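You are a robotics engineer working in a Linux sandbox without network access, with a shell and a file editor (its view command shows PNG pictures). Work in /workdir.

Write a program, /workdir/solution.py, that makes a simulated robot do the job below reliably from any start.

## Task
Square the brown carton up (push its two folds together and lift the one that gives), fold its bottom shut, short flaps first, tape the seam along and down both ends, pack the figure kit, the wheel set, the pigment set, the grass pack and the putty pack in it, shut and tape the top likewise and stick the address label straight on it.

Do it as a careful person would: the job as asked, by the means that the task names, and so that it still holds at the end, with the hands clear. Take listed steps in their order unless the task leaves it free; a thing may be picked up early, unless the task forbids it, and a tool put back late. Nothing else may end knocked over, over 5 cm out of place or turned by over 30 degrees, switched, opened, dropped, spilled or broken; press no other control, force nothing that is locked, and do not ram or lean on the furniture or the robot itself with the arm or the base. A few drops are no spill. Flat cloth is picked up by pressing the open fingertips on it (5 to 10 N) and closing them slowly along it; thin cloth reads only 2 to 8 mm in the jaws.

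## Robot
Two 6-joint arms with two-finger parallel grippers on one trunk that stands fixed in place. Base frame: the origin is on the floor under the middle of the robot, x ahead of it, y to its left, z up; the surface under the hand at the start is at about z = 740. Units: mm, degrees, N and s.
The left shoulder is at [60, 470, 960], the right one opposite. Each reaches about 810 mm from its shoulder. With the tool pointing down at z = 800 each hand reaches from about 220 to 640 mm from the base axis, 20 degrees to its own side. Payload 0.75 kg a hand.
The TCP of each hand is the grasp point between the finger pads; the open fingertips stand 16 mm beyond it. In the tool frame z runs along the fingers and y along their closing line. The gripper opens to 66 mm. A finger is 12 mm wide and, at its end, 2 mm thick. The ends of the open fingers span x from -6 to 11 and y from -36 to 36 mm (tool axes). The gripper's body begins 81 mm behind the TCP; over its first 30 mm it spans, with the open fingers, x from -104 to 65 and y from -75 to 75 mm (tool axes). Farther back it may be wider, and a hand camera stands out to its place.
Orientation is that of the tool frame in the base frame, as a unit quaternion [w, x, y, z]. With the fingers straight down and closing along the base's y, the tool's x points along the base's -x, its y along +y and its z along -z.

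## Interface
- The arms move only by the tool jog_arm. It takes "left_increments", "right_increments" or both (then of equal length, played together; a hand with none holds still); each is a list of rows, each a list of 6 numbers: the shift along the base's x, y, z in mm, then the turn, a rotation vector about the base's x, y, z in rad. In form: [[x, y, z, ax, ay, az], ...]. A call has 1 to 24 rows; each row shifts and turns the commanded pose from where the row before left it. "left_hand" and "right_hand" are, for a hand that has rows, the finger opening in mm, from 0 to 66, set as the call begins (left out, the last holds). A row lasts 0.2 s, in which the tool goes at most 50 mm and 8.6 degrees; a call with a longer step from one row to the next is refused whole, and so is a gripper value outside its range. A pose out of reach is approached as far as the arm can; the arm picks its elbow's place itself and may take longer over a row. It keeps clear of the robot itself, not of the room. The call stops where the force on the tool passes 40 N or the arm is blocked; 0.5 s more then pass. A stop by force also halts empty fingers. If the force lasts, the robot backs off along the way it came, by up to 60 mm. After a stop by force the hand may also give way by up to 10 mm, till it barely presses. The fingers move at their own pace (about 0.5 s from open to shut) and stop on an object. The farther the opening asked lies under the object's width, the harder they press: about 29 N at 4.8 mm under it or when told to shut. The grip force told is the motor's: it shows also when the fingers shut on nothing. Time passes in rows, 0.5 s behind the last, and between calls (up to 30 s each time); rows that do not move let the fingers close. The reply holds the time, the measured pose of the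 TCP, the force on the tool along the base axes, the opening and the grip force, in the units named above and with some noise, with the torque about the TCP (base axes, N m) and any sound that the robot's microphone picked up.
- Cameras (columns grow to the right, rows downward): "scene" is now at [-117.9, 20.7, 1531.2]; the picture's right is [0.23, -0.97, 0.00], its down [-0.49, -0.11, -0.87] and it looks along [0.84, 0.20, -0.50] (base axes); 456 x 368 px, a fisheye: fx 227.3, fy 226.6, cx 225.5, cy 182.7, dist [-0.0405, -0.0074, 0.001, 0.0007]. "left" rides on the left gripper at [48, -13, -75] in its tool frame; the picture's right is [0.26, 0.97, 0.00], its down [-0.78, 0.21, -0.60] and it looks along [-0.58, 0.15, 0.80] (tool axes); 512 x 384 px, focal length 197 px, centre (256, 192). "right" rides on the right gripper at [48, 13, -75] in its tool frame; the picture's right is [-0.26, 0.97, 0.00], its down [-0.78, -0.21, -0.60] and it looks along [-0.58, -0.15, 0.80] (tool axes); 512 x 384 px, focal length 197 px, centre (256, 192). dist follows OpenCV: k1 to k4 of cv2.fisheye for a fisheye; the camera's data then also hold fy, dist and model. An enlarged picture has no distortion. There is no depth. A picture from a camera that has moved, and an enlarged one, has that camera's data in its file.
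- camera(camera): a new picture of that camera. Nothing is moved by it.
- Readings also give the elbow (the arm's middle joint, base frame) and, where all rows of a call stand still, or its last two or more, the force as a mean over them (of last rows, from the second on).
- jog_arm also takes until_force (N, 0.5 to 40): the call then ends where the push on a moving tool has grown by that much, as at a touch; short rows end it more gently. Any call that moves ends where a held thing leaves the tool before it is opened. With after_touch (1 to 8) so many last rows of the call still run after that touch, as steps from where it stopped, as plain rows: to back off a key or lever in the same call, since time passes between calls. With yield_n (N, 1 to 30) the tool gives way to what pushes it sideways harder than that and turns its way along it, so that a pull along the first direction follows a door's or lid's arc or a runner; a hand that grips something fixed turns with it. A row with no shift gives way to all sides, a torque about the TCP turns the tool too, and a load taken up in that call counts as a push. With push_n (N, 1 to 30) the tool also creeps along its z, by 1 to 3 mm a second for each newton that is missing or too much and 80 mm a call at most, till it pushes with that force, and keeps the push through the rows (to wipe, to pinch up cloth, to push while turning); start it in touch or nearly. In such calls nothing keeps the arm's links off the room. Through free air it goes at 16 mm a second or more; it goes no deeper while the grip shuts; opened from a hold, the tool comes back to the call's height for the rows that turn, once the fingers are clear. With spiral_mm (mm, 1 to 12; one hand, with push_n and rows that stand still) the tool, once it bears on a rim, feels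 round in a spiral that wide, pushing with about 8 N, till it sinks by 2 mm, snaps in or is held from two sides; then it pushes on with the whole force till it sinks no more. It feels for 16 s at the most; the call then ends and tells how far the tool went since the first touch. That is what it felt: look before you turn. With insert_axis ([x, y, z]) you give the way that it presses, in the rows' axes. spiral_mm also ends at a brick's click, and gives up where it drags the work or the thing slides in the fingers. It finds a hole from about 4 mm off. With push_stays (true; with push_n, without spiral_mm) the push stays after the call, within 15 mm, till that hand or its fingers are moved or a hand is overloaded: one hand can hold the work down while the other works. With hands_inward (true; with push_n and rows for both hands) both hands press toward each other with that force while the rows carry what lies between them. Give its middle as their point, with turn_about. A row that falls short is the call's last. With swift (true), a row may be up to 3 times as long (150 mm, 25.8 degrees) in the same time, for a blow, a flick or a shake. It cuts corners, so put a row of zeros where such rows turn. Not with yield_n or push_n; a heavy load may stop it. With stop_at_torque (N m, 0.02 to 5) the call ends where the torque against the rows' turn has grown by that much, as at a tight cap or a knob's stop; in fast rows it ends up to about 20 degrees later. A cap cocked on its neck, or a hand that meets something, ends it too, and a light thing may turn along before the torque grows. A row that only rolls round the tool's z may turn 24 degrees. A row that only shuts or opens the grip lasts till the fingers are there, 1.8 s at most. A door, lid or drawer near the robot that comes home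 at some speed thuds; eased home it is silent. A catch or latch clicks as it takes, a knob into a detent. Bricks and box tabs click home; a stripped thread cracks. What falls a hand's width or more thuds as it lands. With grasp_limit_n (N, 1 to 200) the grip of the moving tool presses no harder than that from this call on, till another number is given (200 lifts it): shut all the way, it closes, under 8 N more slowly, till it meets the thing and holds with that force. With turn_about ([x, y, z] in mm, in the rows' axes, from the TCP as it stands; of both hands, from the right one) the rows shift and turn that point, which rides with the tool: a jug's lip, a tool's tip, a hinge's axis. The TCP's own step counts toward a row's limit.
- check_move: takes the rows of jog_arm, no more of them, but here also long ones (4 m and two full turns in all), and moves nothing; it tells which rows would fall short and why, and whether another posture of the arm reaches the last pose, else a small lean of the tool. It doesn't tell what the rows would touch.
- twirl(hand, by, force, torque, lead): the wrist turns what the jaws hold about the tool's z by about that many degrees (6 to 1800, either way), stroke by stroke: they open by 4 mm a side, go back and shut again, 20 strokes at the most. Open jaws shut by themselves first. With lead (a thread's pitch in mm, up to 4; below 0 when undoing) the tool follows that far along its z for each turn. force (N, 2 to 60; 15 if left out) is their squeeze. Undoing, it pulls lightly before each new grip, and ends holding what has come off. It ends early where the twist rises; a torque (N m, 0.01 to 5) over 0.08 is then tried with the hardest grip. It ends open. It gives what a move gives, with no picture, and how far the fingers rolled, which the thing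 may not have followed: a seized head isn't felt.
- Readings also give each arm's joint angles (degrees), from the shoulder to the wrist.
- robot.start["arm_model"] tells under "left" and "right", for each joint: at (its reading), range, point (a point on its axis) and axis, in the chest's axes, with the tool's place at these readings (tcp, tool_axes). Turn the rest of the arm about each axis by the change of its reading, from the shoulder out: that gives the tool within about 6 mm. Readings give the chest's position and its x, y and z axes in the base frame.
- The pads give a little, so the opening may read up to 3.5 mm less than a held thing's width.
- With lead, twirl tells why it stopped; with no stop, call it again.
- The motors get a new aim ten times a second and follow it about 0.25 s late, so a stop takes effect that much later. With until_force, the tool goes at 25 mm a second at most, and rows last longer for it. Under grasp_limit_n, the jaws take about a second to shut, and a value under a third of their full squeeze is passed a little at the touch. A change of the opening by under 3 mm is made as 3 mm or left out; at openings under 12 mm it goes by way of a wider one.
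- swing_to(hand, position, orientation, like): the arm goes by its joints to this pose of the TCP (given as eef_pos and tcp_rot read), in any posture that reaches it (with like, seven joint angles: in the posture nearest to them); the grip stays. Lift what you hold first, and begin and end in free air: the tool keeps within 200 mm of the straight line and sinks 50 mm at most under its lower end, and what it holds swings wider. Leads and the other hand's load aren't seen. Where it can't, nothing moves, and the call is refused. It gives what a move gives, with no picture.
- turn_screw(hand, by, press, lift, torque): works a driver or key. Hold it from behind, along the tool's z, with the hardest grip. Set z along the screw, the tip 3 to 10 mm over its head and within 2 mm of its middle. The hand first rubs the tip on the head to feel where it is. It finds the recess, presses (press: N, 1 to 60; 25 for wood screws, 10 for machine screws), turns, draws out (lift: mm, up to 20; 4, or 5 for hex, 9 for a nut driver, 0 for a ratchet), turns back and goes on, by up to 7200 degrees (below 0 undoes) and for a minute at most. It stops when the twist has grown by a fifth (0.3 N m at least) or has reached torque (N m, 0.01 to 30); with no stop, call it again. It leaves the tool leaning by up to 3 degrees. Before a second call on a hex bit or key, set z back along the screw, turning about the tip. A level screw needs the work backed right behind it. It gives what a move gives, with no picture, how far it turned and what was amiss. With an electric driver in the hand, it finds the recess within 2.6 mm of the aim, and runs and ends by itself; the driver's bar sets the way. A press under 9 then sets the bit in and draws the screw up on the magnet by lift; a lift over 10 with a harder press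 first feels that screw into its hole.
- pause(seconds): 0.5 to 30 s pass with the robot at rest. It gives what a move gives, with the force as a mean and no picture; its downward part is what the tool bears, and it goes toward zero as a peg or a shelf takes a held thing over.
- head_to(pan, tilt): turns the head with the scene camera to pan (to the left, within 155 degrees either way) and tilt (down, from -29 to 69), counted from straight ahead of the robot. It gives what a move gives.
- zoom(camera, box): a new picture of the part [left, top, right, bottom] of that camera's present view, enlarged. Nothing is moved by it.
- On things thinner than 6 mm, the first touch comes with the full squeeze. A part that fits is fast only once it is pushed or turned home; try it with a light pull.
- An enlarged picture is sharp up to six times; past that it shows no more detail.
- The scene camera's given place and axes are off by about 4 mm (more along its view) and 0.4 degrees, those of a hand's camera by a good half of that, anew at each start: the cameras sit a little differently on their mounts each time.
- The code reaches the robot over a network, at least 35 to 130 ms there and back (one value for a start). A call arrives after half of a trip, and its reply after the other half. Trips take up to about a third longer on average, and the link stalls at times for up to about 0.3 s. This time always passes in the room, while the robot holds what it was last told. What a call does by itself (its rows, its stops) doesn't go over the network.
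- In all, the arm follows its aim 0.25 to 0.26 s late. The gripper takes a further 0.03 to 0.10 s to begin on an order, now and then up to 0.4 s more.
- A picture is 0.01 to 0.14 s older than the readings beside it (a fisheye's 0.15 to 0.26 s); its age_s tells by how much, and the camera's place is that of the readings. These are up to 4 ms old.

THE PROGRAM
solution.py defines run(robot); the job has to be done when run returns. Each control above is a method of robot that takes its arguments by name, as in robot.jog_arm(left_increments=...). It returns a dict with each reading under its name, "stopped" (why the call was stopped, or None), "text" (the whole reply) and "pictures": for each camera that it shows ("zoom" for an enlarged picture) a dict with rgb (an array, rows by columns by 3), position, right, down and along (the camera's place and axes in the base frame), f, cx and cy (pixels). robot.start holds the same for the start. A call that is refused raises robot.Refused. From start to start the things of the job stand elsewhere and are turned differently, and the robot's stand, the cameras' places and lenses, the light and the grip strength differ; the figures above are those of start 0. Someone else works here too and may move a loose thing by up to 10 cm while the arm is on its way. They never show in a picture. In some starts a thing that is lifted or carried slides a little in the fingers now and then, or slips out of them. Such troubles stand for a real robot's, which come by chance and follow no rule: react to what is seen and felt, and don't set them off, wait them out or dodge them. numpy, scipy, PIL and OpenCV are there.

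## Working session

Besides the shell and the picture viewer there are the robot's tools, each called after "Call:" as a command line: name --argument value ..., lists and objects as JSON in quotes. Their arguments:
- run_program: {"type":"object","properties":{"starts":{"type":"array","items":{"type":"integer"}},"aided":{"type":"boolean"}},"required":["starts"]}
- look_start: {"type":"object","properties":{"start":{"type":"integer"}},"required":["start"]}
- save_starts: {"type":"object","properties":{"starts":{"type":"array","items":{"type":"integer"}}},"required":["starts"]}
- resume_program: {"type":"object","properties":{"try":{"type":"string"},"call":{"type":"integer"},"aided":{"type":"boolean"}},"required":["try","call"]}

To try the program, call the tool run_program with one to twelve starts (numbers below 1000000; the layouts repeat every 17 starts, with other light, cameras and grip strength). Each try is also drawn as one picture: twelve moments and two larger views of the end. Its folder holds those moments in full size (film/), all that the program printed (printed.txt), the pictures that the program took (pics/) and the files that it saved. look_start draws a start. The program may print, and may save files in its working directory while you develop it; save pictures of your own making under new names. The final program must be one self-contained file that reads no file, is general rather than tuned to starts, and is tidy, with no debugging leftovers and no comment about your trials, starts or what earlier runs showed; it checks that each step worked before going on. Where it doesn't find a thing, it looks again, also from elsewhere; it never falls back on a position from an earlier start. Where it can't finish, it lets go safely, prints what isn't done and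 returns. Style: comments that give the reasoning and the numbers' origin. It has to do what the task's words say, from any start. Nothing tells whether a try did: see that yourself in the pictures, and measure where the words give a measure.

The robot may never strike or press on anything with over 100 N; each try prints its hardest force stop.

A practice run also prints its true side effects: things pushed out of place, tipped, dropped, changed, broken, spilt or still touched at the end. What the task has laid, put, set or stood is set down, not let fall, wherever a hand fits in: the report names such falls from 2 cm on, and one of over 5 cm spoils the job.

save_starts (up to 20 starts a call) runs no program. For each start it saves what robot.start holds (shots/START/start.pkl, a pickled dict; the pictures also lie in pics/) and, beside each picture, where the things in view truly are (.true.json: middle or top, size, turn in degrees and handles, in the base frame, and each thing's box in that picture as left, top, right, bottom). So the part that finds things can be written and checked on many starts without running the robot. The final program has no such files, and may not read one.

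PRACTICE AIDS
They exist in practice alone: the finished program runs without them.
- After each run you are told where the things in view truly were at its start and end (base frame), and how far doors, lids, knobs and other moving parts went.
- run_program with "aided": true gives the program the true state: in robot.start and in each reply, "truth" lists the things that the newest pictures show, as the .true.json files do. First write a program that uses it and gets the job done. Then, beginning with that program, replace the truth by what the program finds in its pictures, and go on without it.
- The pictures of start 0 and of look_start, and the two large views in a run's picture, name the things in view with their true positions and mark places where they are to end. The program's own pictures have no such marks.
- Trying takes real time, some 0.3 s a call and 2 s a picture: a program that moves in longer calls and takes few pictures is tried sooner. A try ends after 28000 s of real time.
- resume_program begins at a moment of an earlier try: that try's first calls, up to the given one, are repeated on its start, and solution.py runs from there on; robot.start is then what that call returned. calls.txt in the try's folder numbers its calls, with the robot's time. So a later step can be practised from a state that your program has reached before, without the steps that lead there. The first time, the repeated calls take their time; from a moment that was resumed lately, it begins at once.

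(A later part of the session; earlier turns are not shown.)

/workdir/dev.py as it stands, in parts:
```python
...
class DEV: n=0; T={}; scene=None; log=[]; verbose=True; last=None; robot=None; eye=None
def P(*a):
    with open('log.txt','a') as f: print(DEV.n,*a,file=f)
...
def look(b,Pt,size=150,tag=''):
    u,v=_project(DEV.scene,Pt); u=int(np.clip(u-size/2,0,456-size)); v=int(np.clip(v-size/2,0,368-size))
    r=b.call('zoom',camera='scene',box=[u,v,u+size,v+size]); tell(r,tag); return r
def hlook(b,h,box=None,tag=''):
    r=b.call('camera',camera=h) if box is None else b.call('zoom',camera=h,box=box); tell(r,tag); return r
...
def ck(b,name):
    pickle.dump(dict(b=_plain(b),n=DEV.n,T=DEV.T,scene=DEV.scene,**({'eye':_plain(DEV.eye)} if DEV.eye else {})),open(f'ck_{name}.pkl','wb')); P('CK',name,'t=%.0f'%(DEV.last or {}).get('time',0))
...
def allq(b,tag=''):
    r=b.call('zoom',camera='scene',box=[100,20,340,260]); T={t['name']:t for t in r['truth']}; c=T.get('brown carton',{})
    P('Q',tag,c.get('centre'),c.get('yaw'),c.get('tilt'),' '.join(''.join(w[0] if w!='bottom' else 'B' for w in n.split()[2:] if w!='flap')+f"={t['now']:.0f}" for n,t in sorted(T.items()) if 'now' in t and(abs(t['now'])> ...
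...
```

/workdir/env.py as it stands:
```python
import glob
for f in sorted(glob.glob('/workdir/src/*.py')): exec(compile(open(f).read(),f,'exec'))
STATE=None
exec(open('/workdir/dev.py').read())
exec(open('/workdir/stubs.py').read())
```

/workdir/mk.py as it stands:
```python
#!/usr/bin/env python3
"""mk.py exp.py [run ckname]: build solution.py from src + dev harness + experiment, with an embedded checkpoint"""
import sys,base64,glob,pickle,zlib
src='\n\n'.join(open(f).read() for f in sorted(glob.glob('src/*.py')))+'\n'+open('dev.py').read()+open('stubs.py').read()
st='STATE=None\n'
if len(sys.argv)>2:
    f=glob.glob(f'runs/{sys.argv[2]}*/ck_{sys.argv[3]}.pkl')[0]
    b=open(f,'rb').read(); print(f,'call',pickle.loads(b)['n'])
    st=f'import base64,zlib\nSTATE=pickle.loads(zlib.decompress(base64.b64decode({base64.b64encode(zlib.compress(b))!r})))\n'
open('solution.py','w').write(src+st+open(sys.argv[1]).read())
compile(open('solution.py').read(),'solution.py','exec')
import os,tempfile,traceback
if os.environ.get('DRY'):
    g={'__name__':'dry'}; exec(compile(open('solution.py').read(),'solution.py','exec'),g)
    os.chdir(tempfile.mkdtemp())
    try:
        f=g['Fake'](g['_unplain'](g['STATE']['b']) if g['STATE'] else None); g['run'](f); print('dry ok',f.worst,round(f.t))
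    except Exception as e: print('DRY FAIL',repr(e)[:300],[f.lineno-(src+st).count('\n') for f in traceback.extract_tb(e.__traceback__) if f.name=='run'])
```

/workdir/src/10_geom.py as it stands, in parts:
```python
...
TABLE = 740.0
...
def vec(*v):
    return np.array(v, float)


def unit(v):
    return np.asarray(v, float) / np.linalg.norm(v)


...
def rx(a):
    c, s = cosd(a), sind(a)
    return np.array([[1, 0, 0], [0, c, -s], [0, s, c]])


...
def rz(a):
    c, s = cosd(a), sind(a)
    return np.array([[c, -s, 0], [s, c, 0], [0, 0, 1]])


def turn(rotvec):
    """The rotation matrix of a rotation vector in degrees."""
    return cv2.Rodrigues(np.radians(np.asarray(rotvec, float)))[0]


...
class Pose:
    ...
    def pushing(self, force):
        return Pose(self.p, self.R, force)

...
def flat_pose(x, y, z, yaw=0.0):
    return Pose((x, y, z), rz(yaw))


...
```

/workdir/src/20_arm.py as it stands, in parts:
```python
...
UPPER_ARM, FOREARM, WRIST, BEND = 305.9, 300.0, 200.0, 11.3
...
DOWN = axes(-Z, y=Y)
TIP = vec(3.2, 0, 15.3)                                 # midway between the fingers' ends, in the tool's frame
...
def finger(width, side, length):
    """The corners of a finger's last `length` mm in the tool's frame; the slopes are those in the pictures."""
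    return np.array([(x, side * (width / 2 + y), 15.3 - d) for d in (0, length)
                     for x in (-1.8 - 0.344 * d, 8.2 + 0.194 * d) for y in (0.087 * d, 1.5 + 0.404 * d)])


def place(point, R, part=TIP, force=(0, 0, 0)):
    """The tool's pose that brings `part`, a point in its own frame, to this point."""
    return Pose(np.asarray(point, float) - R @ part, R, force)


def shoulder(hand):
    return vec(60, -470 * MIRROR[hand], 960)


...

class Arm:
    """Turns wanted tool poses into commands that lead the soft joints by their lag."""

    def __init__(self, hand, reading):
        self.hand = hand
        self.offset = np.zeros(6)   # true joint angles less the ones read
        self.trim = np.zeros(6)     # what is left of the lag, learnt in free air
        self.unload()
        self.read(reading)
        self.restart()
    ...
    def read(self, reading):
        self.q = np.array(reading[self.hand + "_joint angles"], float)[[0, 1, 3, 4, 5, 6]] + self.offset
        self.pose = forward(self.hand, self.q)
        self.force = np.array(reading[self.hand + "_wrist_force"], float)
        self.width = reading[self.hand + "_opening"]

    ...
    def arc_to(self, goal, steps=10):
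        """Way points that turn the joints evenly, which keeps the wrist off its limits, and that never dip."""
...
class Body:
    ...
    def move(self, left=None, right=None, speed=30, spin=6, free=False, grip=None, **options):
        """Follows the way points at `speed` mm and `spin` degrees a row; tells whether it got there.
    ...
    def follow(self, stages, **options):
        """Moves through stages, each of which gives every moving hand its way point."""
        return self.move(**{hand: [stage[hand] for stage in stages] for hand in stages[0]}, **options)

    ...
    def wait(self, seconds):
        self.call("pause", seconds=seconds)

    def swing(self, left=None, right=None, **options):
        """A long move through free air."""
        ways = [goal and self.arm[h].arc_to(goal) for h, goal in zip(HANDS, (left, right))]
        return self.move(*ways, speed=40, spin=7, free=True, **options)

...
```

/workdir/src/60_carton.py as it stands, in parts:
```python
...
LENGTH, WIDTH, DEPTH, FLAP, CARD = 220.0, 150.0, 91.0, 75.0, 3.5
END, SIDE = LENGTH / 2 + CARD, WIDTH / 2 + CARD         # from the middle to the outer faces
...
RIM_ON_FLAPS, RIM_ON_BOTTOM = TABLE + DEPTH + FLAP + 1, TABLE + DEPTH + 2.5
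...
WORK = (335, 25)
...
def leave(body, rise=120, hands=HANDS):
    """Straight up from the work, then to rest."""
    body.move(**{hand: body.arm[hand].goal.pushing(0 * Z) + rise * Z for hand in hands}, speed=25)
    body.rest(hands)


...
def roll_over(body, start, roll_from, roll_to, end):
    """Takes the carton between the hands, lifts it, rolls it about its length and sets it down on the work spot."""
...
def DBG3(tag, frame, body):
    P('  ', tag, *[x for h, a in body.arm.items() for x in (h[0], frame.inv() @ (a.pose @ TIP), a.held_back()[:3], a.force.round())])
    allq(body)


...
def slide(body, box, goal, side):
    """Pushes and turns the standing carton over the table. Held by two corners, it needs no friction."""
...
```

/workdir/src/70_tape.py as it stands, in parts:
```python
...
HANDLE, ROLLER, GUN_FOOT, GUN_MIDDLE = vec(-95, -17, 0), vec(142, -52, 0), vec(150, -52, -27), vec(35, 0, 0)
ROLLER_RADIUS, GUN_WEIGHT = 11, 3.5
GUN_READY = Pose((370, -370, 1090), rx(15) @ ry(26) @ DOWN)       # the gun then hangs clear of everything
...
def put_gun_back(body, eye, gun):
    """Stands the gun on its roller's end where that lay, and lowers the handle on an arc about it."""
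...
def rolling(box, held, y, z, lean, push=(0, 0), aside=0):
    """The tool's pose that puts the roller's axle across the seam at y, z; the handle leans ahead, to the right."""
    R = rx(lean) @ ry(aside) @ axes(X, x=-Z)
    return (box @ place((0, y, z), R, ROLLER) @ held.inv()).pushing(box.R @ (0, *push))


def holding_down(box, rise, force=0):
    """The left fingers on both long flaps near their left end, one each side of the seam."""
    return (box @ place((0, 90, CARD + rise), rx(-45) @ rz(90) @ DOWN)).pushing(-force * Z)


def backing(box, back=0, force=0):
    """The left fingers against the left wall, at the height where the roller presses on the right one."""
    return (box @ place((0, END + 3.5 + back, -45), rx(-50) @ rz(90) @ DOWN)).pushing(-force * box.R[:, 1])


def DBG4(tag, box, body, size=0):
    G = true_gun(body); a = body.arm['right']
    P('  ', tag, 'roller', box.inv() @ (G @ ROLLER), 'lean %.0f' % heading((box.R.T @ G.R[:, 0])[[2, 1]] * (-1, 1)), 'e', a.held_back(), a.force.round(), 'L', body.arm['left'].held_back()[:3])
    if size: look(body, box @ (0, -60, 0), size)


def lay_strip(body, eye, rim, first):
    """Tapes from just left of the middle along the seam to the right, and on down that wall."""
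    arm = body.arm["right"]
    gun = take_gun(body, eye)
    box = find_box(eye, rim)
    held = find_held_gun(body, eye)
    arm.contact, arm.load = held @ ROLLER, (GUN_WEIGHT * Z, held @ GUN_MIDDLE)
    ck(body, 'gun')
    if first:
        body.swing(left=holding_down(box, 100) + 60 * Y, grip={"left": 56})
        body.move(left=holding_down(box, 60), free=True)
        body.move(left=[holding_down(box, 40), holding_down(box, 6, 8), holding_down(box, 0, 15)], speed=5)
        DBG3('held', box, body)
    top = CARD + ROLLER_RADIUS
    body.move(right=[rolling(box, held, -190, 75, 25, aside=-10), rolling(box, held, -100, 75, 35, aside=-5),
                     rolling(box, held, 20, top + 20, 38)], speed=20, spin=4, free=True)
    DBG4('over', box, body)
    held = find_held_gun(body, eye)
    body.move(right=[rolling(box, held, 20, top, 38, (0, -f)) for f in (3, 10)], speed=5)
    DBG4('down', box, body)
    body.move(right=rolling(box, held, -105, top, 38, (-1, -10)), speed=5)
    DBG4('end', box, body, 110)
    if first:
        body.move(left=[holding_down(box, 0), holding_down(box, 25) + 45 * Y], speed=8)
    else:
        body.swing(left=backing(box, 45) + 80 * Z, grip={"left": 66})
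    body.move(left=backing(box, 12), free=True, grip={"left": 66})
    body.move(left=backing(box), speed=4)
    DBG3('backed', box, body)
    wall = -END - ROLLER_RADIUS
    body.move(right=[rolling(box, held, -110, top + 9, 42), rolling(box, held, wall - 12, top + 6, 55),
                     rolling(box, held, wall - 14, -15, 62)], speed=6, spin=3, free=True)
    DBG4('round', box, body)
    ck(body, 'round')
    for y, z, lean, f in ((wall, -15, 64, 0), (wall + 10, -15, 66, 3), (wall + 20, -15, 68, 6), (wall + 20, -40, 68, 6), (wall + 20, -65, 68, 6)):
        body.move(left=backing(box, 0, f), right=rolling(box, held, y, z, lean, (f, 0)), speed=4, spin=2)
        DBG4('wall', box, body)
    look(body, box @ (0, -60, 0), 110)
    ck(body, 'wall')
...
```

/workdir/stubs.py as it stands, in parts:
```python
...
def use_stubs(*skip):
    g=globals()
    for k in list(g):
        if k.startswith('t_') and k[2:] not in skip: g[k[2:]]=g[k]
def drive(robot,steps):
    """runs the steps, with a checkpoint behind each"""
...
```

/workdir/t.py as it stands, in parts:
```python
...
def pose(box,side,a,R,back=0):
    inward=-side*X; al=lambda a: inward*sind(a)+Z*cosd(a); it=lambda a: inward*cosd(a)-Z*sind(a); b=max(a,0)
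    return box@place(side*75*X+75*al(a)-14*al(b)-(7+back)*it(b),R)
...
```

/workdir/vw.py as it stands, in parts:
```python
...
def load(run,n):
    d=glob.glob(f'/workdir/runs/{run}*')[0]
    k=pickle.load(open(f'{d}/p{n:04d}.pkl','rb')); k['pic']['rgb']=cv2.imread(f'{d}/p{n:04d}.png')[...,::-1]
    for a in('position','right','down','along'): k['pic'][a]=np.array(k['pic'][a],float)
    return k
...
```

```bash
cd /workdir && N=70 W=260 ./G 072; cat col.py vw.py
```

```text
== 072_start6
242 gun lies [429.0, -479.0, 769.0] -4.0 0
246 r grip 0 -> 21.9
250 T box C[246, 34, 861] yaw-86 tilt90 In[322, 39, 901] bB=53 bw=91 fB=53 gun[368, -325, 985] 74 86 lB=88 lt=0 lw=89 rw=89
252 gun 252 roller [377.3 -342.4 835.1] x [7. 23. -97.] in hand: roller [-118.2 -36.5 221.5] handle [0.2 1.8 18.7] swing -30 lean -1
252 CK gun t=0
255 held l [-0.1 89.1 6.1] [-0. -0.8 2.5] [0. 0. 18.] r [9. -407. 167.1] [-0.9 0.4 -4.1] [-2. -1. -2.]
256 Q [246.0, 34.0, 861.0] -86.0 90 bB=90 fB=90 lB=90 lw=89 rB=90
258 gun 258 roller [323. 64.1 939.7] x [-4. 62. -78.] in hand: roller [-119.9 -34.2 224.6] handle [-1.1 1.2 21.5] swing -30 lean -0
258 over roller [2.8 25. 32.7] lean 39 e [1.4 1. -0.5 -0. 0.2 -0.9] [-15. -10. -14.] L [0.3 -0.9 2.6]
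260 gun 260 roller [323. 62. 938.] x [-4. 61. -79.] in hand: roller [-119.8 -36.9 224.6] handle [-1.4 1.9 21.9] swing -30 lean -1
261 >> heard: rip
262 gun 262 roller [320.6 59. 918.3] x [-5. 62. -78.] in hand: roller [-119.7 -36. 224.6] handle [-2.2 1.4 21.2] swing -30 lean -1
262 down roller [-0. 20.1 11.3] lean 38 e [1.1 -0.4 -3.7 -0. 0.1 0.3] [9. 7. 7.] L [0.3 -0.9 2.6]
263 >> heard: rip, rip, rip, rip
265 gun 265 roller [331.5 -66.8 918.7] x [-4. 62. -78.] in hand: roller [-119.9 -31. 223.1] handle [-0.4 2.6 20.2] swing -31 lean 0
265 end roller [2. -106.2 11.7] lean 39 e [2.5 -2.9 -6.2 -0.6 0.2 0. ] [12. 6. 6.] L [0.3 -0.9 2.6]
266 T C[246, 34, 861] yaw-86 tilt90 In[322, 39, 901] bB=90 bw=91 fB=90 gun[335, -115, 1062] 95 91 lB=90 lt=0 lw=89 rB=90
269 backed l [1.6 115.8 -44.9] [1.6 -1.1 0.1] [-5. 4. 4.] r [1.4 -233.5 220.1] [2.3 -4. -6.2] [9. 6. 4.]
270 Q [245.0, 34.0, 861.0] -86.0 90 bB=90 fB=90 ft=1 lB=90 lw=89
273 gun 273 roller [331.5 -104.2 888.7] x [-6. 88. -48.] in hand: roller [-118.4 -37.5 223.9] handle [-1.4 1.5 20.5] swing -30 lean -1
273 round roller [-0.5 -143.5 -18.3] lean 62 e [-0. -2.8 -2.2 -0.5 1.1 -0.9] [-1. 0. -2.] L [2.3 -2. -0.4]
273 CK round t=0
275 gun 275 roller [327.4 -88.3 889.4] x [-8. 89. -44.] in hand: roller [-118. -36.6 224.6] handle [-2. 1.7 20.4] swing -30 lean -1
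275 wall roller [-3.5 -127.4 -17.6] lean 64 e [0.3 -1. -1.7 -0.5 0.8 0. ] [0. -2. 0.] L [3.2 -2.1 -0.1]
277 gun 277 roller [323.1 -89.6 872.8] x [-9. 87. -48.] in hand: roller [-112.9 -57. 223.1] handle [-1.4 0.4 21. ] swing -29 lean -6
277 wall roller [-7.8 -128.4 -34.2] lean 61 e [-0.5 -0.7 -1.3 -0.5 0.8 -0.1] [0. -3. 0.] L [2.8 -2.7 0. ]
278 >> heard: rip
279 gun 279 roller [322.1 -87.9 861.9] x [-10. 86. -49.] in hand: roller [-112.5 -62.6 222.8] handle [-2.4 -0.4 21.2] swing -29 lean -7
279 wall roller [-8.7 -126.6 -45.1] lean 60 e [0.1 -3.4 -2. -2. 2.1 -0.8] [1. -9. 1.] L [2.9 -2.8 0.2]
281 gun 281 roller [324.7 -87.2 837.5] x [-9. 86. -50.] in hand: roller [-114. -65.1 220.9] handle [-2.3 -0.4 21.1] swing -29 lean -7
281 wall roller [-6.1 -126. -69.5] lean 60 e [0.2 -2.3 -0.9 -1.5 2. -0.7] [2. -8. 1.] L [3.6 -2.4 0.3]
283 gun 283 roller [324.2 -85.1 813.5] x [-9. 86. -50.] in hand: roller [-114.9 -66.3 219.8] handle [-2.1 0.3 21.1] swing -30 lean -8
283 wall roller [-6.5 -124. -93.5] lean 60 e [-0.6 -0.5 -0.6 -1. 1.8 -0.3] [-1. -5. -0.] L [3.6 -2.4 0.3]
284 T C[245, 30, 873] yaw-84 tilt90 In[322, 33, 912] bB=90 bt=1 bw=91 fB=90 gun[336, -182, 929] 96 92 lB=90 lt=0 lw=89
284 CK wall t=0
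286 gun 286 roller [325.7 -88. 815.6] x [-8. 77. -64.] in hand: roller [-113.6 -68.6 219.8] handle [-2.1 0.2 21.3] swing -29 lean -8
286 cut roller [-5.1 -126.9 -91.4] lean 51 e [0.2 0.3 -2.8 -0.1 0.8 -0. ] [3. -6. -10.] L [2.7 -2.9 -0.2]
288 gun 288 roller [332.2 -91.4 824.2] x [-7. 69. -73.] in hand: roller [-112.9 -65.9 221.3] handle [-2.1 1.1 21.7] swing -29 lean -8
288 cut roller [1.1 -130.8 -82.8] lean 43 e [4.8 -4.5 -0.4 0.4 0.1 -0.4] [2. -9. -7.] L [3.2 -2.5 -0.2]
290 gun 290 roller [332.3 -99.2 828.4] x [-7. 60. -80.] in hand: roller [-111.4 -67.6 221. ] handle [-2.6 0.7 20.8] swing -29 lean -8
290 cut roller [0.7 -138.6 -78.6] lean 37 e [5.2 -8.5 2.1 0.4 0. -0.7] [0. -12. -4.] L [3.7 -1.3 -0.6]
292 gun 292 roller [334.7 -104.5 832.4] x [-5. 51. -86.] in hand: roller [-111.3 -66.7 222.4] handle [-2.8 0.7 21.7] swing -28 lean -8
292 cut roller [2.6 -144.1 -74.6] lean 31 e [6.7 -11.3 4.9 -0.2 -0.2 -1.2] [-10. -17. -1.] L [4.6 -0.3 -0.8]
293 >> heard: snap
300 gun 300 roller [544.4 -539.7 831. ] x [32. -3. -95.] in hand: roller [-70.8 -36.6 240.9] handle [2.3 1. 17.6] swing -18 lean -1
305 r grip 50 -> 49.8
309 gun lies [418.0, -479.0, 769.0] -4.0 0
310 T C[249, 36, 861] yaw-84 tilt90 In[326, 44, 901] bB=90 fB=90 gun[418, -479, 769] -4 0 lB=90 lt=0 lw=89 rB=90 rw=89
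310 CK strip1 t=0
311 T box C[249, 36, 861] yaw-84 tilt90 In[326, 44, 901] bB=90 fB=90 gun[418, -479, 769] -4 0 lB=90 lt=0 lw=89 rB=90 rw=89
315 slid l [57.3 93.8 -28.6] [-2. 0.5 -1.6] [-6. 11. -1.] r [-58.6 -95.8 -26.3] [4.4 -1.9 0.7] [-11. -15. -3.]
316 Q [335.0, -50.0, 862.0] 1.0 90 bB=90 fB=90 lB=90 lw=89 rB=90
317 TROUBLE turn1 the right hand can't reach [437. -42. 992.] None ['turn1:998', 'half_turn:869', 'slide:863', 'leave:617', 'move:1040', 'move:315', 'command:258']
317 CK fail t=746
"""offline collision model (point clouds); exec after env"""
from scipy.spatial import cKDTree
def _box(x,y,z,s=7):
    g=[np.linspace(a,b,max(2,int(abs(b-a)/s)+2)) for a,b in(x,y,z)]
    P_=np.stack(np.meshgrid(*g,indexing='ij'),-1); m=np.zeros(P_.shape[:3],bool)
    m[[0,-1]]=True; m[:,[0,-1]]=True; m[:,:,[0,-1]]=True
    return P_[m]
def _tube(a,b,r,s=10):
    R=axes(b-a,x=vec(.3,.5,.8)); t=np.arange(0,360,np.degrees(s/r)); L=np.linalg.norm(b-a)
    return np.array([a+R@vec(r*cosd(k),r*sind(k),h) for h in np.linspace(0,L,int(L/s)+2) for k in t])
def finger_pts(w):
    o=[]
    for z in np.arange(16,-69,-4.):
        d=16-z; x0,x1=max(-2.5-.344*d,-25),min(7.5+.194*d,28); y1=min(1.5+.404*d,25)
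        for s in(1,-1): o+= [(x,s*(w/2+y),z) for x in np.linspace(x0,x1,5) for y in(0,y1)]
    return np.array(o)
_BODY={h:dict(plate=_box((-18,18),(-72,72),(-95,-68)),cube=np.vstack([_box((40,60),(m*13-10,m*13+10),(-87,-67)),_box((20,48),(m*13-4,m*13+4),(-100,-85))]),
    d405=np.vstack([_box((-105,-55),(-22,22),(-130,-85)),_box((-60,-20),(-15,15),(-150,-115))]),wrist=_box((-28,28),(-28,28),(-215,-95))) for h,m in MIRROR.items()}
def arm_pts(h,pose,w,q=None):
    q=inverse(h,pose,q); e,wr,_,sp=links(h,q); f=unit(wr-e)
    o={k:pose@v for k,v in _BODY[h].items()}; o['finger']=pose@finger_pts(w)
    o['fore']=np.vstack([_tube(wr+20*f,wr-110*f,45),_tube(wr-110*f,e,30)])
    top=shoulder(h)+300*rz(MIRROR[h]*q[0])@vec(sind(q[1]),0,cosd(q[1])); o['upper']=np.vstack([_tube(shoulder(h),top,30,14),_tube(top,e,35,14)])
    return o
GUN=np.vstack([_box((-153,-27),(-28,-6),(-15,15)),_tube(vec(42,7,-24),vec(42,7,26),54,7),_tube(vec(142,-52,-26),vec(142,-52,26),11,5),_box((126,128),(-40,-16),(-25,25)),
    np.array([(x,y,-28) for x in np.arange(-27,150,7.) for y in np.arange(-45-(x+27)*.09,min(15,15-(x-90)*1.0),7.)])])
def dist(a,b):
    best=(1e9,'','')
    for k,u in a.items():
        t=cKDTree(u)
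        for l,v in b.items():
            d=t.query(v,distance_upper_bound=best[0])[0].min()
            if d<best[0]: best=(round(d),k,l)
    return best
def room(a):
    best=(1e9,'','')
    for k,p in a.items():
        c=[(p[:,1].min()+600,'wall')]
        if k!='finger': c.append((p[:,2].min()-740,'table'))
        if k!='upper': c.append((np.hypot(np.maximum(p[:,0]-176,0),np.maximum(p[:,2]-833,0)).min(),'baseplate'))
        c.append((np.hypot(p[:,0]+130,p[:,1]).min()-30,'pole'))
        for d,n in c:
            if d<best[0]: best=(round(d),k,n)
    return best
def carton_pts(C,top,short=90,long=90):
    """C: frame on the table, y along the seam; flaps' angles from upright, + inward"""
    o={'box':C@_box((-78.5,78.5),(-113.5,113.5),(740,top))}
    r,t=np.meshgrid(np.arange(0,76,5.),np.linspace(-1,1,30)); r,t=r.ravel(),t.ravel()
    if long!=90: o['long']=C@np.vstack([np.c_[s*(76.7-r*sind(long)),107*t,top+r*cosd(long)] for s in(1,-1)])
    if short!=90: o['short']=C@np.vstack([np.c_[72*t,s*(111.7-r*sind(short)),top-4+r*cosd(short)] for s in(1,-1)])
    return o
import pickle,glob,cv2,numpy as np
exec(open('/workdir/env.py').read())
def load(run,n):
    d=glob.glob(f'/workdir/runs/{run}*')[0]
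    k=pickle.load(open(f'{d}/p{n:04d}.pkl','rb')); k['pic']['rgb']=cv2.imread(f'{d}/p{n:04d}.png')[...,::-1]
    for a in('position','right','down','along'): k['pic'][a]=np.array(k['pic'][a],float)
    return k
def ray(p,u,v): return unit(p['along']+(u-p['cx'])/p['f']*p['right']+(v-p['cy'])/p['f']*p['down'])
def atz(p,u,v,z): r=ray(p,u,v); return p['position']+r*(z-p['position'][2])/r[2]
def ortho(p,c,z,half=(170,90),s=4,yaw=0):
    """top view at height z; picture right = frame x, up = frame y"""
    u,v=np.meshgrid(np.arange(-half[0],half[0],1/s),-np.arange(-half[1],half[1],1/s))
    Pw=np.stack([u,v,0*u],-1)@rz(yaw).T+A(c[0],c[1],z)
    m=_project(p,Pw).astype(np.float32)
    im=cv2.remap(np.ascontiguousarray(p['rgb']),m[...,0],m[...,1],cv2.INTER_CUBIC)
    for k in range(-400,400,20):
        x=int((k+half[0])*s); y=int((half[1]-k)*s)
        if 0<=x<im.shape[1]: cv2.line(im,(x,0),(x,8),(0,255,255),1); cv2.putText(im,str(k),(x-10,20),0,.35,(0,255,255))
        if 0<=y<im.shape[0]: cv2.line(im,(0,y),(8,y),(0,255,255),1); cv2.putText(im,str(k),(10,y+4),0,.35,(0,255,255))
    return im
def save(im,n='a'): cv2.imwrite(f'/workdir/v/{n}.png',np.ascontiguousarray(im[...,::-1]))
```

View /workdir/start0/pics/000_scene.png

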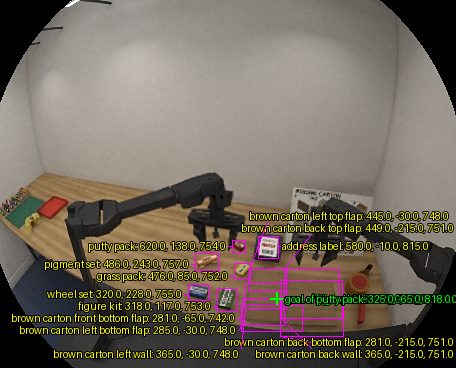

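```bash
cd /workdir && ls runs | head -100 | tr '\n' ' '; ls runs/072_start6 | tr '\n' ' '; python3 - <<'E'
import pickle
s=pickle.load(open('shots/0/start.pkl','rb'))
print(s.keys()); print(s['text'][:1500])
import json
print(open('shots/0/pics/000_scene.true.json').read()[:3500])
E
```

```text
002_start1 003_start0 004_start0 005_start0 006_start0 007_start0 008_start0 009_start1 009_start3 010_start0 011_start0 012_start0 013_start0 014_start0 015_start0 016_start0 017_start0 018_start0 019_start0 020_start0 021_start0 022_start0 023_start0 024_start0 025_start0 026_start0 027_start0 027_start1 027_start2 027_start3 027_start4 027_start5 027_start6 027_start7 027_start8 028_start10 028_start11 028_start12 028_start13 028_start14 028_start15 028_start16 028_start9 029_start0 030_start0 031_start0 032_start0 033_start0 034_start0 035_start0 036_start0 037_start0 038_start0 039_start0 040_start0 041_start0 042_start0 043_start0 044_start0 045_start0 046_start0 047_start0 048_start0 049_start0 050_start0 051_start0 052_start0 053_start0 054_start0 055_start0 056_start0 057_start0 058_start0 059_start0 060_start0 061_start0 061_start1 061_start2 062_start0 063_start0 064_start0 065_start0 066_start0 067_start3 067_start4 068_start5 068_start6 069_start6 070_start6 071_start6 072_start6 calls.txt ck_fail.pkl ck_gun.pkl ck_round.pkl ck_strip1.pkl ck_wall.pkl film film.png log.txt p0242.pkl p0242.png p0250.pkl p0250.png p0251.pkl p0251.png p0252.pkl p0252.png p0256.pkl p0256.png p0258.pkl p0258.png p0259.pkl p0259.png p0260.pkl p0260.png p0262.pkl p0262.png p0265.pkl p0265.png p0266.pkl p0266.png p0270.pkl p0270.png p0273.pkl p0273.png p0275.pkl p0275.png p0277.pkl p0277.png p0279.pkl p0279.png p0281.pkl p0281.png p0283.pkl p0283.png p0284.pkl p0284.png p0286.pkl p0286.png p0288.pkl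 p0288.png p0290.pkl p0290.png p0292.pkl p0292.png p0299.pkl p0299.png p0300.pkl p0300.png p0309.pkl p0309.png p0310.pkl p0310.png p0311.pkl p0311.png p0316.pkl p0316.png pics printed.txt solution.py tr.pkl dict_keys(['stopped', 'text', 'time', 'left_eef_pos', 'left_tcp_rot', 'left_wrist_force', 'left_ft_torque', 'left_opening', 'left_finger_force', 'left_joint angles', 'left_elbow', 'right_eef_pos', 'right_tcp_rot', 'right_wrist_force', 'right_ft_torque', 'right_opening', 'right_finger_force', 'right_joint angles', 'right_elbow', 'chest position', 'chest axes', 'head pan, tilt', 'pictures', 'arm_model'])
time: 0.0
left_eef_pos: [321.6, 144.7, 1055.8]
left_tcp_rot: [-0.006, 0.002, 1.0, 0.006]
left_wrist_force: [-0.1, -0.6, 0.0]
left_ft_torque: [0.03, -0.02, -0.03]
left_opening: 66.0
left_finger_force: 0.1
left_joint angles: [51.1, 12.1, 0.0, 75.0, 0.1, 93.8, 50.9]
left_elbow: [135.9, 376.1, 1241.1]
right_eef_pos: [322.7, -142.5, 1035.6]
right_tcp_rot: [-0.004, -0.002, 1.0, -0.006]
right_wrist_force: [-0.5, -0.6, 0.2]
right_ft_torque: [0.04, 0.0, 0.01]
right_opening: 66.0
right_finger_force: 0.1
right_joint angles: [51.3, 12.5, 0.0, 78.5, 0.0, 90.0, 51.1]
right_elbow: [136.9, -373.9, 1240.1]
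chest position: [-0.0, -0.1, 959.9]
chest axes: [[1.0, -0.0002, 0.0], [0.0002, 1.0, 0.0], [0.0, 0.0, 1.0]]
head pan, tilt: [13.1, 29.9]
{"time_s": 0.0, "things": [{"name": "brown carton", "centre": [365.0, -65.0, 742.0], "size": [220.0, 91.0, 4.0], "yaw": -90.0, "tilt": 0, "foot_top_z": [740.0, 743.0]}, {"name": "figure kit", "centre": [318.0, 117.0, 753.0], "size": [84.0, 52.0, 26.0], "yaw": 177.0, "tilt": 0, "foot_top_z": [740.0, 766.0], "box": [217, 288, 236, 311]}, {"name": "brown carton inside", "top": [325.0, -65.0, 818.0], "size": [208.0, 138.0], "yaw": -90.0}, {"name": "wheel set", "centre": [320.0, 228.0, 755.0], "size": [66.0, 44.0, 30.0], "yaw": 90.0, "tilt": 0, "foot_top_z": [740.0, 770.0], "box": [188, 284, 208, 300]}, {"name": "pigment set", "centre": [486.0, 243.0, 757.0], "size": [88.0, 34.0, 34.0], "yaw": -48.0, "tilt": 0, "foot_top_z": [740.0, 774.0], "box": [195, 253, 218, 270]}, {"name": "grass pack", "centre": [476.0, 85.0, 752.0], "size": [58.0, 42.0, 24.0], "yaw": -24.0, "tilt": 0, "foot_top_z": [740.0, 764.0], "box": [234, 263, 250, 278]}, {"name": "putty pack", "centre": [620.0, 138.0, 754.0], "size": [78.0, 30.0, 28.0], "yaw": 61.0, "tilt": 0, "foot_top_z": [740.0, 768.0], "box": [232, 240, 245, 252]}, {"name": "address label", "centre": [580.0, -10.0, 815.0], "size": [76.0, 114.0, 0.0], "yaw": -90.0, "tilt": 0, "foot_top_z": [814.0, 816.0], "box": [258, 236, 278, 258]}, {"name": "brown carton back bottom flap", "centre": [281.0, -215.0, 751.0], "handles": [[251.0, -251.0, 751.0]], "moves": "turns", "axis": [0.0, -1.0, 0.0], "pivot": [319.0, -215.0, 751.0], "now": 0.0, "shut_open": [90.0, 0.0], "box": [280, 297, 343, 336]}, {"name": "brown carton back wall", "centre": [365.0, -215.0, 751.0], "moves": "turns", "axis": [-1.0, 0.0, 0.0], "pivot": [365.0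, -325.0, 749.0], "now": 178.0, "shut_open": [90.0, 0.0], "box": [281, 280, 342, 318]}, {"name": "brown carton front bottom flap", "centre": [281.0, -65.0, 742.0], "handles": [[251.0, -29.0, 742.0]], "moves": "turns", "axis": [0.0, 1.0, 0.0], "pivot": [319.0, -65.0, 742.0], "now": 0.0, "shut_open": [90.0, 0.0], "box": [241, 305, 302, 331]}, {"name": "brown carton left bottom flap", "centre": [285.0, -30.0, 748.0], "handles": [[255.0, -54.0, 749.0]], "moves": "turns", "axis": [0.0, -1.0, 0.03], "pivot": [323.0, -30.0, 748.0], "now": 0.0, "shut_open": [90.0, 0.0], "box": [242, 299, 284, 325]}, {"name": "brown carton left wall", "centre": [365.0, -30.0, 748.0], "moves": "turns", "axis": [-1.0, 0.0, 0.0], "pivot": [365.0, -105.0, 749.0], "now": 2.0, "shut_open": [90.0, 0.0], "box": [245, 283, 286, 308]}, {"name": "brown carton back top flap", "centre": [449.0, -215.0, 751.0], "handles": [[479.0, -215.0, 751.0]], "moves": "turns", "axis": [0.0, 1.0, 0.0], "pivot": [411.0, -215.0, 751.0], "now": 0.0, "shut_open": [90.0, 0.0], "box": [284, 268, 338, 298]}, {"name": "brown carton front top flap", "centre": [449.0, -65.0, 742.0], "handles": [[479.0, -65.0, 742.0]], "moves": "turns", "axis": [0.0, -1.0, 0.0], "pivot": [411.0, -65.0, 742.0], "now": 0.0, "shut_open": [90.0, 0.0]}, {"name": "brown carton left top flap", "centre": [445.0, -30.0, 748.0], "handles": [[475.0, -30.0, 748.0]], "moves": "turns", "axis": [0.0, 1.0, -0.03], "pivot": [407.0, -30.0, 748.0], "now": 0.0, "shut_open": [90.0, 0.0], "box": [249, 269, 286, 291]}]}
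```

```bash
cd /workdir && ls runs/001_start0 runs/001_start0/pics 2>/dev/null | head -40; ls v pics | head -40
```

```text
pics:

v:
a.png
cal.pkl
lag.pkl
```

```bash
cd /workdir && ls runs/003_start0 runs/002_start1 runs/004_start0 | tr '\n' ' '; ls runs/003_start0/pics runs/002_start1/pics | tr '\n' ' '; awk '/^STATE=/{f=1;next} f' runs/003_start0/solution.py | head -30; head -30 runs/002_start1/solution.py
```

```text
runs/002_start1: pics  runs/003_start0: calls.txt film film.png pics printed.txt solution.py  runs/004_start0: calls.txt film film.png pics printed.txt solution.py runs/002_start1/pics: 000_left.json 000_left.png 000_right.json 000_right.png 000_scene.json 000_scene.png  runs/003_start0/pics: 000_left.json 000_left.png 000_right.json 000_right.png 000_scene.json 000_scene.png head: cannot open 'runs/002_start1/solution.py' for reading: No such file or directory
```

```bash
cd /workdir
python3 - <<'E'
import re
s=open('src/70_tape.py').read()
s=s.replace('''def backing(box, back=0, force=0):
    """The left fingers against the left wall, at the height where the roller presses on the right one."""
    return (box @ place((0, END + 3.5 + back, -45), rx(-50)''','''def backing(box, z, back=0, force=0):
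    """The left fingers against the left wall, at the height where the gun presses on the right one."""
    return (box @ place((0, END + 3.5 + back, z), rx(-50)''')
open('src/70_tape.py','w').write(s)
E
cat > e1.py <<'E'
def wall_look(body, box):
    R = rx(75) @ rz(90) @ DOWN
    for R in (rx(60) @ rz(90) @ DOWN,):
        body.swing(right=place(box @ (0, -END - 130, 20), R), grip={'right':66})
        body.wait(.5); hlook(body,'right',[128,64,384,320]); hlook(body,'right')
def wall(body, eye):
    t=DEV.T.get('carton leaflet'); P(t)
    look(body, vec(*t['centre']), 76)
    box = find_box(eye, RIM_ON_FLAPS)
    held = find_held_gun(body, eye)
    bent = held @ place(HANDLE, rz(-7.5), HANDLE)
    wall = -END - ROLLER_RADIUS
    body.move(left=[backing(box,-45,5),backing(box,-30,5),backing(box,-30)], right=rolling(box, held, wall-3, -8, 66), speed=4, spin=2)
    DBG4('touch', box, body)
    for z, f in ((-28, 6), (-45, 6), (-62, 6)):
        body.move(left=backing(box, z, 0, f), right=rolling(box, bent, wall, z, 60, (f, 0)), speed=4, spin=2)
        DBG4('wall', box, body); allq(body)
    ck(body, 'wall')
    for lean,y,z in ((50,0,-55), (43,0,-40), (38,-5,-30), (34,-9,-27)):
        body.move(left=backing(box, z, 0, 7), right=rolling(box, bent, wall+y, -62, lean, (7, 0)), speed=5, spin=2)
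        DBG4('cut', box, body)
    ck(body, 'cut')
    body.move(left=backing(box, -30, 15), right=[rolling(box, held, wall - 25, -45, 38)], speed=10)
    body.move(right=rolling(box, held, wall - 70, -5, 32), speed=10)
    leave(body, hands=["left"])
    body.move(right=GUN_READY, speed=20, spin=4, free=True)
    put_gun_back(body, eye, flat_pose(429,-479,769,-4))
    wall_look(body, box)
def run(robot):
    DEV.verbose=False
    use_stubs(); drive(robot,[wall])
E
python3 mk.py e1.py 072 round
```

```text
runs/072_start6/ck_round.pkl call 273
```

Call:
resume_program --try "072_start6" --call 273 --aided true

```text
start 6: the program ran to its end; ended at 735 s after 43 calls; force stops 0; side effects: none; picture: runs/073_start6/film.png
truly, at the start (base frame, mm): figure kit middle [265.0, 110.0, 753.0], turned -90.0 degrees; brown carton inside top [287.0, -96.0, 818.0], turned -66.0 degrees; wheel set middle [634.0, 166.0, 755.0], turned 7.0 degrees; pigment set middle [586.0, -171.0, 757.0], turned 34.0 degrees; grass pack middle [352.0, 132.0, 752.0], turned -102.0 degrees; putty pack middle [541.0, 185.0, 754.0], turned 39.0 degrees; address label middle [559.0, -47.0, 815.0], turned -91.0 degrees; brown carton left wall middle [309.0, -48.0, 748.0], turned to 2.0 degrees (shut 90.0, open 0.0); brown carton front bottom flap middle [247.0, -114.0, 742.0], turned to 0.0 degrees (shut 90.0, open 0.0); brown carton left bottom flap middle [236.0, -81.0, 748.0], turned to 0.0 degrees (shut 90.0, open 0.0); brown carton back wall middle [385.0, -216.0, 751.0], turned to 178.0 degrees (shut 90.0, open 0.0); brown carton front top flap middle [399.0, -45.0, 742.0], turned to 0.0 degrees (shut 90.0, open 0.0); brown carton left top flap middle [381.0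, -15.0, 748.0], turned to 0.0 degrees (shut 90.0, open 0.0); brown carton back bottom flap middle [309.0, -251.0, 751.0], turned to 0.0 degrees (shut 90.0, open 0.0); brown carton back top flap middle [461.0, -182.0, 751.0], turned to 0.0 degrees (shut 90.0, open 0.0); label feeder middle [585.0, -48.0, 777.0], turned -91.0 degrees
truly, at the end (base frame, mm): brown carton middle [247.0, 33.0, 861.0], turned -85.0 degrees; figure kit middle [425.0, 444.0, 753.0], turned 1.0 degrees; brown carton inside top [324.0, 40.0, 901.0], turned -85.0 degrees; wheel set middle [422.0, 560.0, 755.0], turned -14.0 degrees; pigment set middle [544.0, 373.0, 757.0], turned -179.0 degrees; grass pack middle [546.0, 491.0, 752.0], turned 1.0 degrees; putty pack middle [543.0, 612.0, 754.0], turned 1.0 degrees; address label middle [551.0, 9.0, 815.0], turned -118.0 degrees; brown carton right wall middle [334.0, -73.0, 861.0], turned to 88.8 degrees (shut 90.0, open 0.0); brown carton right bottom flap middle [331.0, -35.0, 903.0], turned to 90.0 degrees (shut 90.0, open 0.0); brown carton right top flap middle [334.0, -73.0, 782.0], turned to 0.0 degrees (shut 90.0, open 0.0); brown carton back bottom flap middle [362.0, 40.0, 907.0], turned to 90.3 degrees (shut 90.0, open 0.0); brown carton front bottom flap middle [285.0, 36.0, 907.0], turned to 90.3 degrees (shut 90.0, open 0.0); brown carton left wall middle [314.0, 149.0, 861.0], turned to 88.8 degrees (shut 90.0, open 0.0); brown carton left bottom flap middle [317.0, 111.0, 903.0], turned to 90.0 degrees (shut 90.0, open 0.0); brown carton back wall middle [400.0, 43.0, 861.0], turned to 91.2 degrees (shut 90.0, open 0.0)
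truly, parts that move: brown carton left wall turns from 90 (shut) to 0 (open) degrees: 2 at the start, 2 to 88.8 on the way, 88.8 at the end; brown carton front bottom flap turns from 90 (shut) to 0 (open) degrees: 0 at the start, 0 to 90.3 on the way, 90.3 at the end; brown carton left bottom flap turns from 90 (shut) to 0 (open) degrees: 0 at the start, 0 to 90 on the way, 90 at the end; brown carton back wall turns from 90 (shut) to 0 (open) degrees: 178 at the start, 91.2 to 178 on the way, 91.2 at the end; brown carton front top flap turns from 90 (shut) to 0 (open) degrees: 0 at the start, 0 to 1.2 on the way, 0.7 at the end; brown carton left top flap turns from 90 (shut) to 0 (open) degrees: 0 at the start, 0 to 0 on the way, 0 at the end; brown carton back bottom flap turns from 90 (shut) to 0 (open) degrees: 0 at the start, 0 to 90.3 on the way, 90.3 at the end; brown carton back top flap turns from 90 (shut) to 0 (open) degrees: 0 at the start, 0 to 0 on the way, 0 at the end
```

```bash
cd /workdir && N=70 W=200 ./G 073 | grep -v ' gun [0-9]* roller'; ./M 073 3 456
```

```text
== 073_start6
273 {'name': 'carton leaflet', 'centre': [811.0, -241.0, 873.0], 'size': [420.0, 193.0, 265.0], 'yaw': -91.0, 'tilt': 0, 'foot_top_z': [740.0, 1005.0], 'n': 111}
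274 T C[246, 33, 861] yaw-86 tilt90 bB=90 bw=91 fB=90 ft=1 gun[339, -203, 1001] 93 91 lB=90 lt=0 lw=89 rB=90
275 T box C[246, 33, 861] yaw-86 tilt90 In[322, 38, 901] bB=90 bw=91 fB=90 ft=1 gun[339, -203, 1001] 93 91 lB=90 lt=0 lw=89
279 touch roller [-0.6 -130.1 -10.4] lean 65 e [-0.3 -1. -1.4 -0.3 1.1 -0.3] [-1. -0. -0.] L [2.3 -0.5 0.7]
280 >> heard: rip
281 wall roller [-8.1 -126.9 -30.5] lean 60 e [0.9 -3. -2.2 -1.1 1. -0.3] [-0. -8. -0.] L [0.8 -1.4 -1.2]
282 Q [245.0, 32.0, 861.0] -84.0 90 bB=90 fB=90 lB=90 lw=89
283 >> heard: rip
284 wall roller [-5.3 -125.8 -46.2] lean 60 e [1.3 -1.6 -0.1 -1. 1.6 -0.6] [2. -6. 2.] L [-1.1 -0.4 -0.7]
285 Q [245.0, 33.0, 861.0] -84.0 90 bB=90 fB=90 lB=90 lw=89
287 wall roller [-5.2 -125. -61.5] lean 60 e [0.9 -0.8 0.2 -1.1 1.4 -0.7] [2. -6. 0.] L [-0.7 -0.2 -0.2]
288 Q [245.0, 33.0, 861.0] -84.0 90 bB=90 fB=90 lB=90 lw=89
288 CK wall t=0
290 cut roller [-3. -124.2 -66.1] lean 50 e [1.3 -0.2 -3.5 -0.4 1.1 -0.2] [4. -8. -10.] L [-2.4 0.5 -4.1]
292 cut roller [-1.9 -125.6 -66.7] lean 43 e [0.8 0. -3.3 -0.7 0.9 -0.2] [4. -7. -8.] L [0.1 -1.1 -2. ]
293 >> heard: snap
294 cut roller [-0.7 -127.1 -62.3] lean 39 e [1.4 -0.4 -1.2 0.2 0.3 0.2] [1. -8. -8.] L [-0.2 -1.2 -1.2]
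296 cut roller [0.7 -130.9 -58.5] lean 34 e [0.3 -0.2 2.8 0.9 -0.4 0.5] [-11. -10. -5.] L [-0.2 -1. -1.1]
296 CK cut t=0
310 r grip 50 -> 49.8
315 T C[247, 33, 861] yaw-85 tilt90 bB=90 bw=91 fB=90 ft=1 lB=90 lw=89 rB=90 rt=0 rw=89
316 T C[247, 33, 861] yaw-85 tilt90 bB=90 bw=91 fB=90 ft=1 lB=90 lw=89 rB=90 rt=0 rw=89
316 CK wall t=0
```

View /workdir/v/a.png

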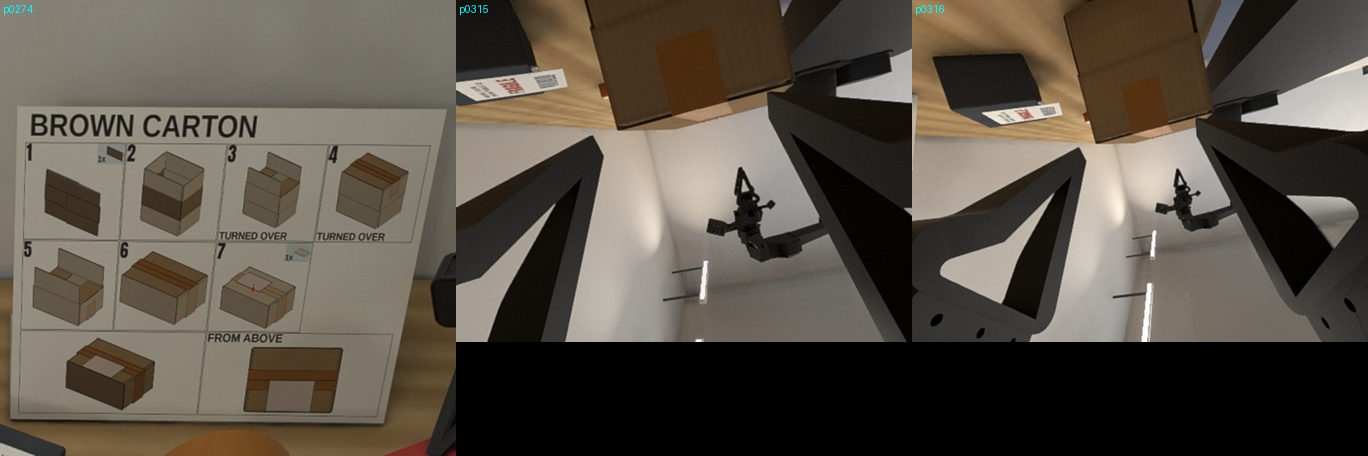

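```bash
cd /workdir
python3 - <<'E'
s=open('src/20_arm.py').read()
s=s.replace('''class Arm:
''','''def eased(hand, pose):
    """The pose, slanted about its fingertips as far as is needed to keep the elbow bent."""
    tip = pose @ TIP
    axis = unit(np.cross(pose.R[:, 2], tip - shoulder(hand)))
    slanted = (place(tip, turn(a * axis) @ pose.R, force=pose.force) for a in range(0, 60, 2))
    return next((p for p in slanted if np.linalg.norm(p @ (-WRIST * Z) - shoulder(hand)) < 592), pose)


class Arm:
''',1)
s=s.replace("ways = [goal and self.arm[h].arc_to(goal) for","ways = [goal and self.arm[h].arc_to(eased(h, goal)) for")
open('src/20_arm.py','w').write(s)
s=open('src/60_carton.py').read()
s=s.replace('''    body.move(**{hand: body.arm[hand].goal.pushing(0 * Z) + rise * Z for hand in hands}, speed=25)
''','''    body.follow([{hand: eased(hand, body.arm[hand].goal.pushing(0 * Z) + t * rise * Z) for hand in hands}
                 for t in (0.25, 0.5, 0.75, 1)], speed=30)
''')
open('src/60_carton.py','w').write(s)
s=open('src/70_tape.py').read()
a=s.index("    if first:\n        body.move(left=[holding_down(box, 0), holding"); b=s.index("    leave(body, hands=[\"left\"])")
s=s[:a]+'''    if first:
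        body.move(left=[holding_down(box, 0), holding_down(box, 25) + 45 * Y], speed=8)
    else:
        body.swing(left=backing(box, 50, 45), grip={"left": 66})
    body.move(left=backing(box, -30, 12), free=True, grip={"left": 66})
    body.move(left=backing(box, -30), speed=4)
    DBG3('backed', box, body)
    wall = -END - ROLLER_RADIUS
    body.move(right=[rolling(box, held, -110, top + 9, 42), rolling(box, held, wall - 12, top + 6, 55),
                     rolling(box, held, wall - 14, -8, 64)], speed=6, spin=3, free=True)
    DBG4('round', box, body)
    body.move(right=rolling(box, held, wall - 3, -8, 66), speed=4)
    # Pressed on the wall, the handle twists by 7.5 degrees between the pads, till its tail bears on a finger.
    twisted = held @ place(HANDLE, rz(-7.5), HANDLE)
    body.follow([{"left": backing(box, z, 0, 6), "right": rolling(box, twisted, wall, z, 60, (6, 0))}
                 for z in (-28, -64)], speed=4, spin=2)
    DBG4('wall', box, body)
    # Tipped up, the gun bears on its blade, some 35 mm above the roller, and that cuts the tape.
    body.follow([{"left": backing(box, z, 0, 7), "right": rolling(box, twisted, wall - off, -62, lean, (7, 0))}
                 for lean, off, z in ((50, 0, -55), (43, 0, -40), (38, 5, -30), (34, 9, -27))], speed=5, spin=2)
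    DBG4('cut', box, body)
    body.move(left=backing(box, -30, 15), right=[rolling(box, held, wall - 25, -45, 38), rolling(box, held, wall - 70, -5, 32)], speed=10)
'''+s[b:]
s=s.replace("top = CARD + ROLLER_RADIUS","top = 1 + ROLLER_RADIUS")
s+='''

def wall_look(body, eye):
    box = find_box(eye, DEV.rim)
    body.swing(right=place(box @ (0, -END - 130, 20), rx(60) @ rz(90) @ DOWN), grip={'right':66})
    body.wait(.5); hlook(body,'right',[128,0,384,256]); body.rest()
'''
open('src/70_tape.py','w').write(s)
s=open('src/60_carton.py').read()
s+='''

def turn_over(body, eye):
    """Onto its taped bottom. It is held by the middle of its walls, which is then 45 mm above the table."""
    box = find_box(eye, RIM_ON_FLAPS)
    roll_over(body, box - (DEPTH / 2 + 4) * Z if False else box + -(DEPTH / 2 + 4) * Z, 0, -180, flat_pose(*WORK, TABLE + CARD + DEPTH / 2 + 4))
'''
s=s.replace("box - (DEPTH / 2 + 4) * Z if False else box + -(DEPTH / 2 + 4) * Z","box + -(DEPTH / 2 + 4) * Z")
open('src/60_carton.py','w').write(s)
E
cat > e1.py <<'E'
def rest(b,eye): b.rest()
def run(robot):
    DEV.verbose=False; DEV.rim=RIM_ON_FLAPS
    use_stubs(); drive(robot,[rest,turn1,strip2,wall_look,turn_over])
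E
python3 mk.py e1.py 073 wall
```

```text
runs/073_start6/ck_wall.pkl call 316
```

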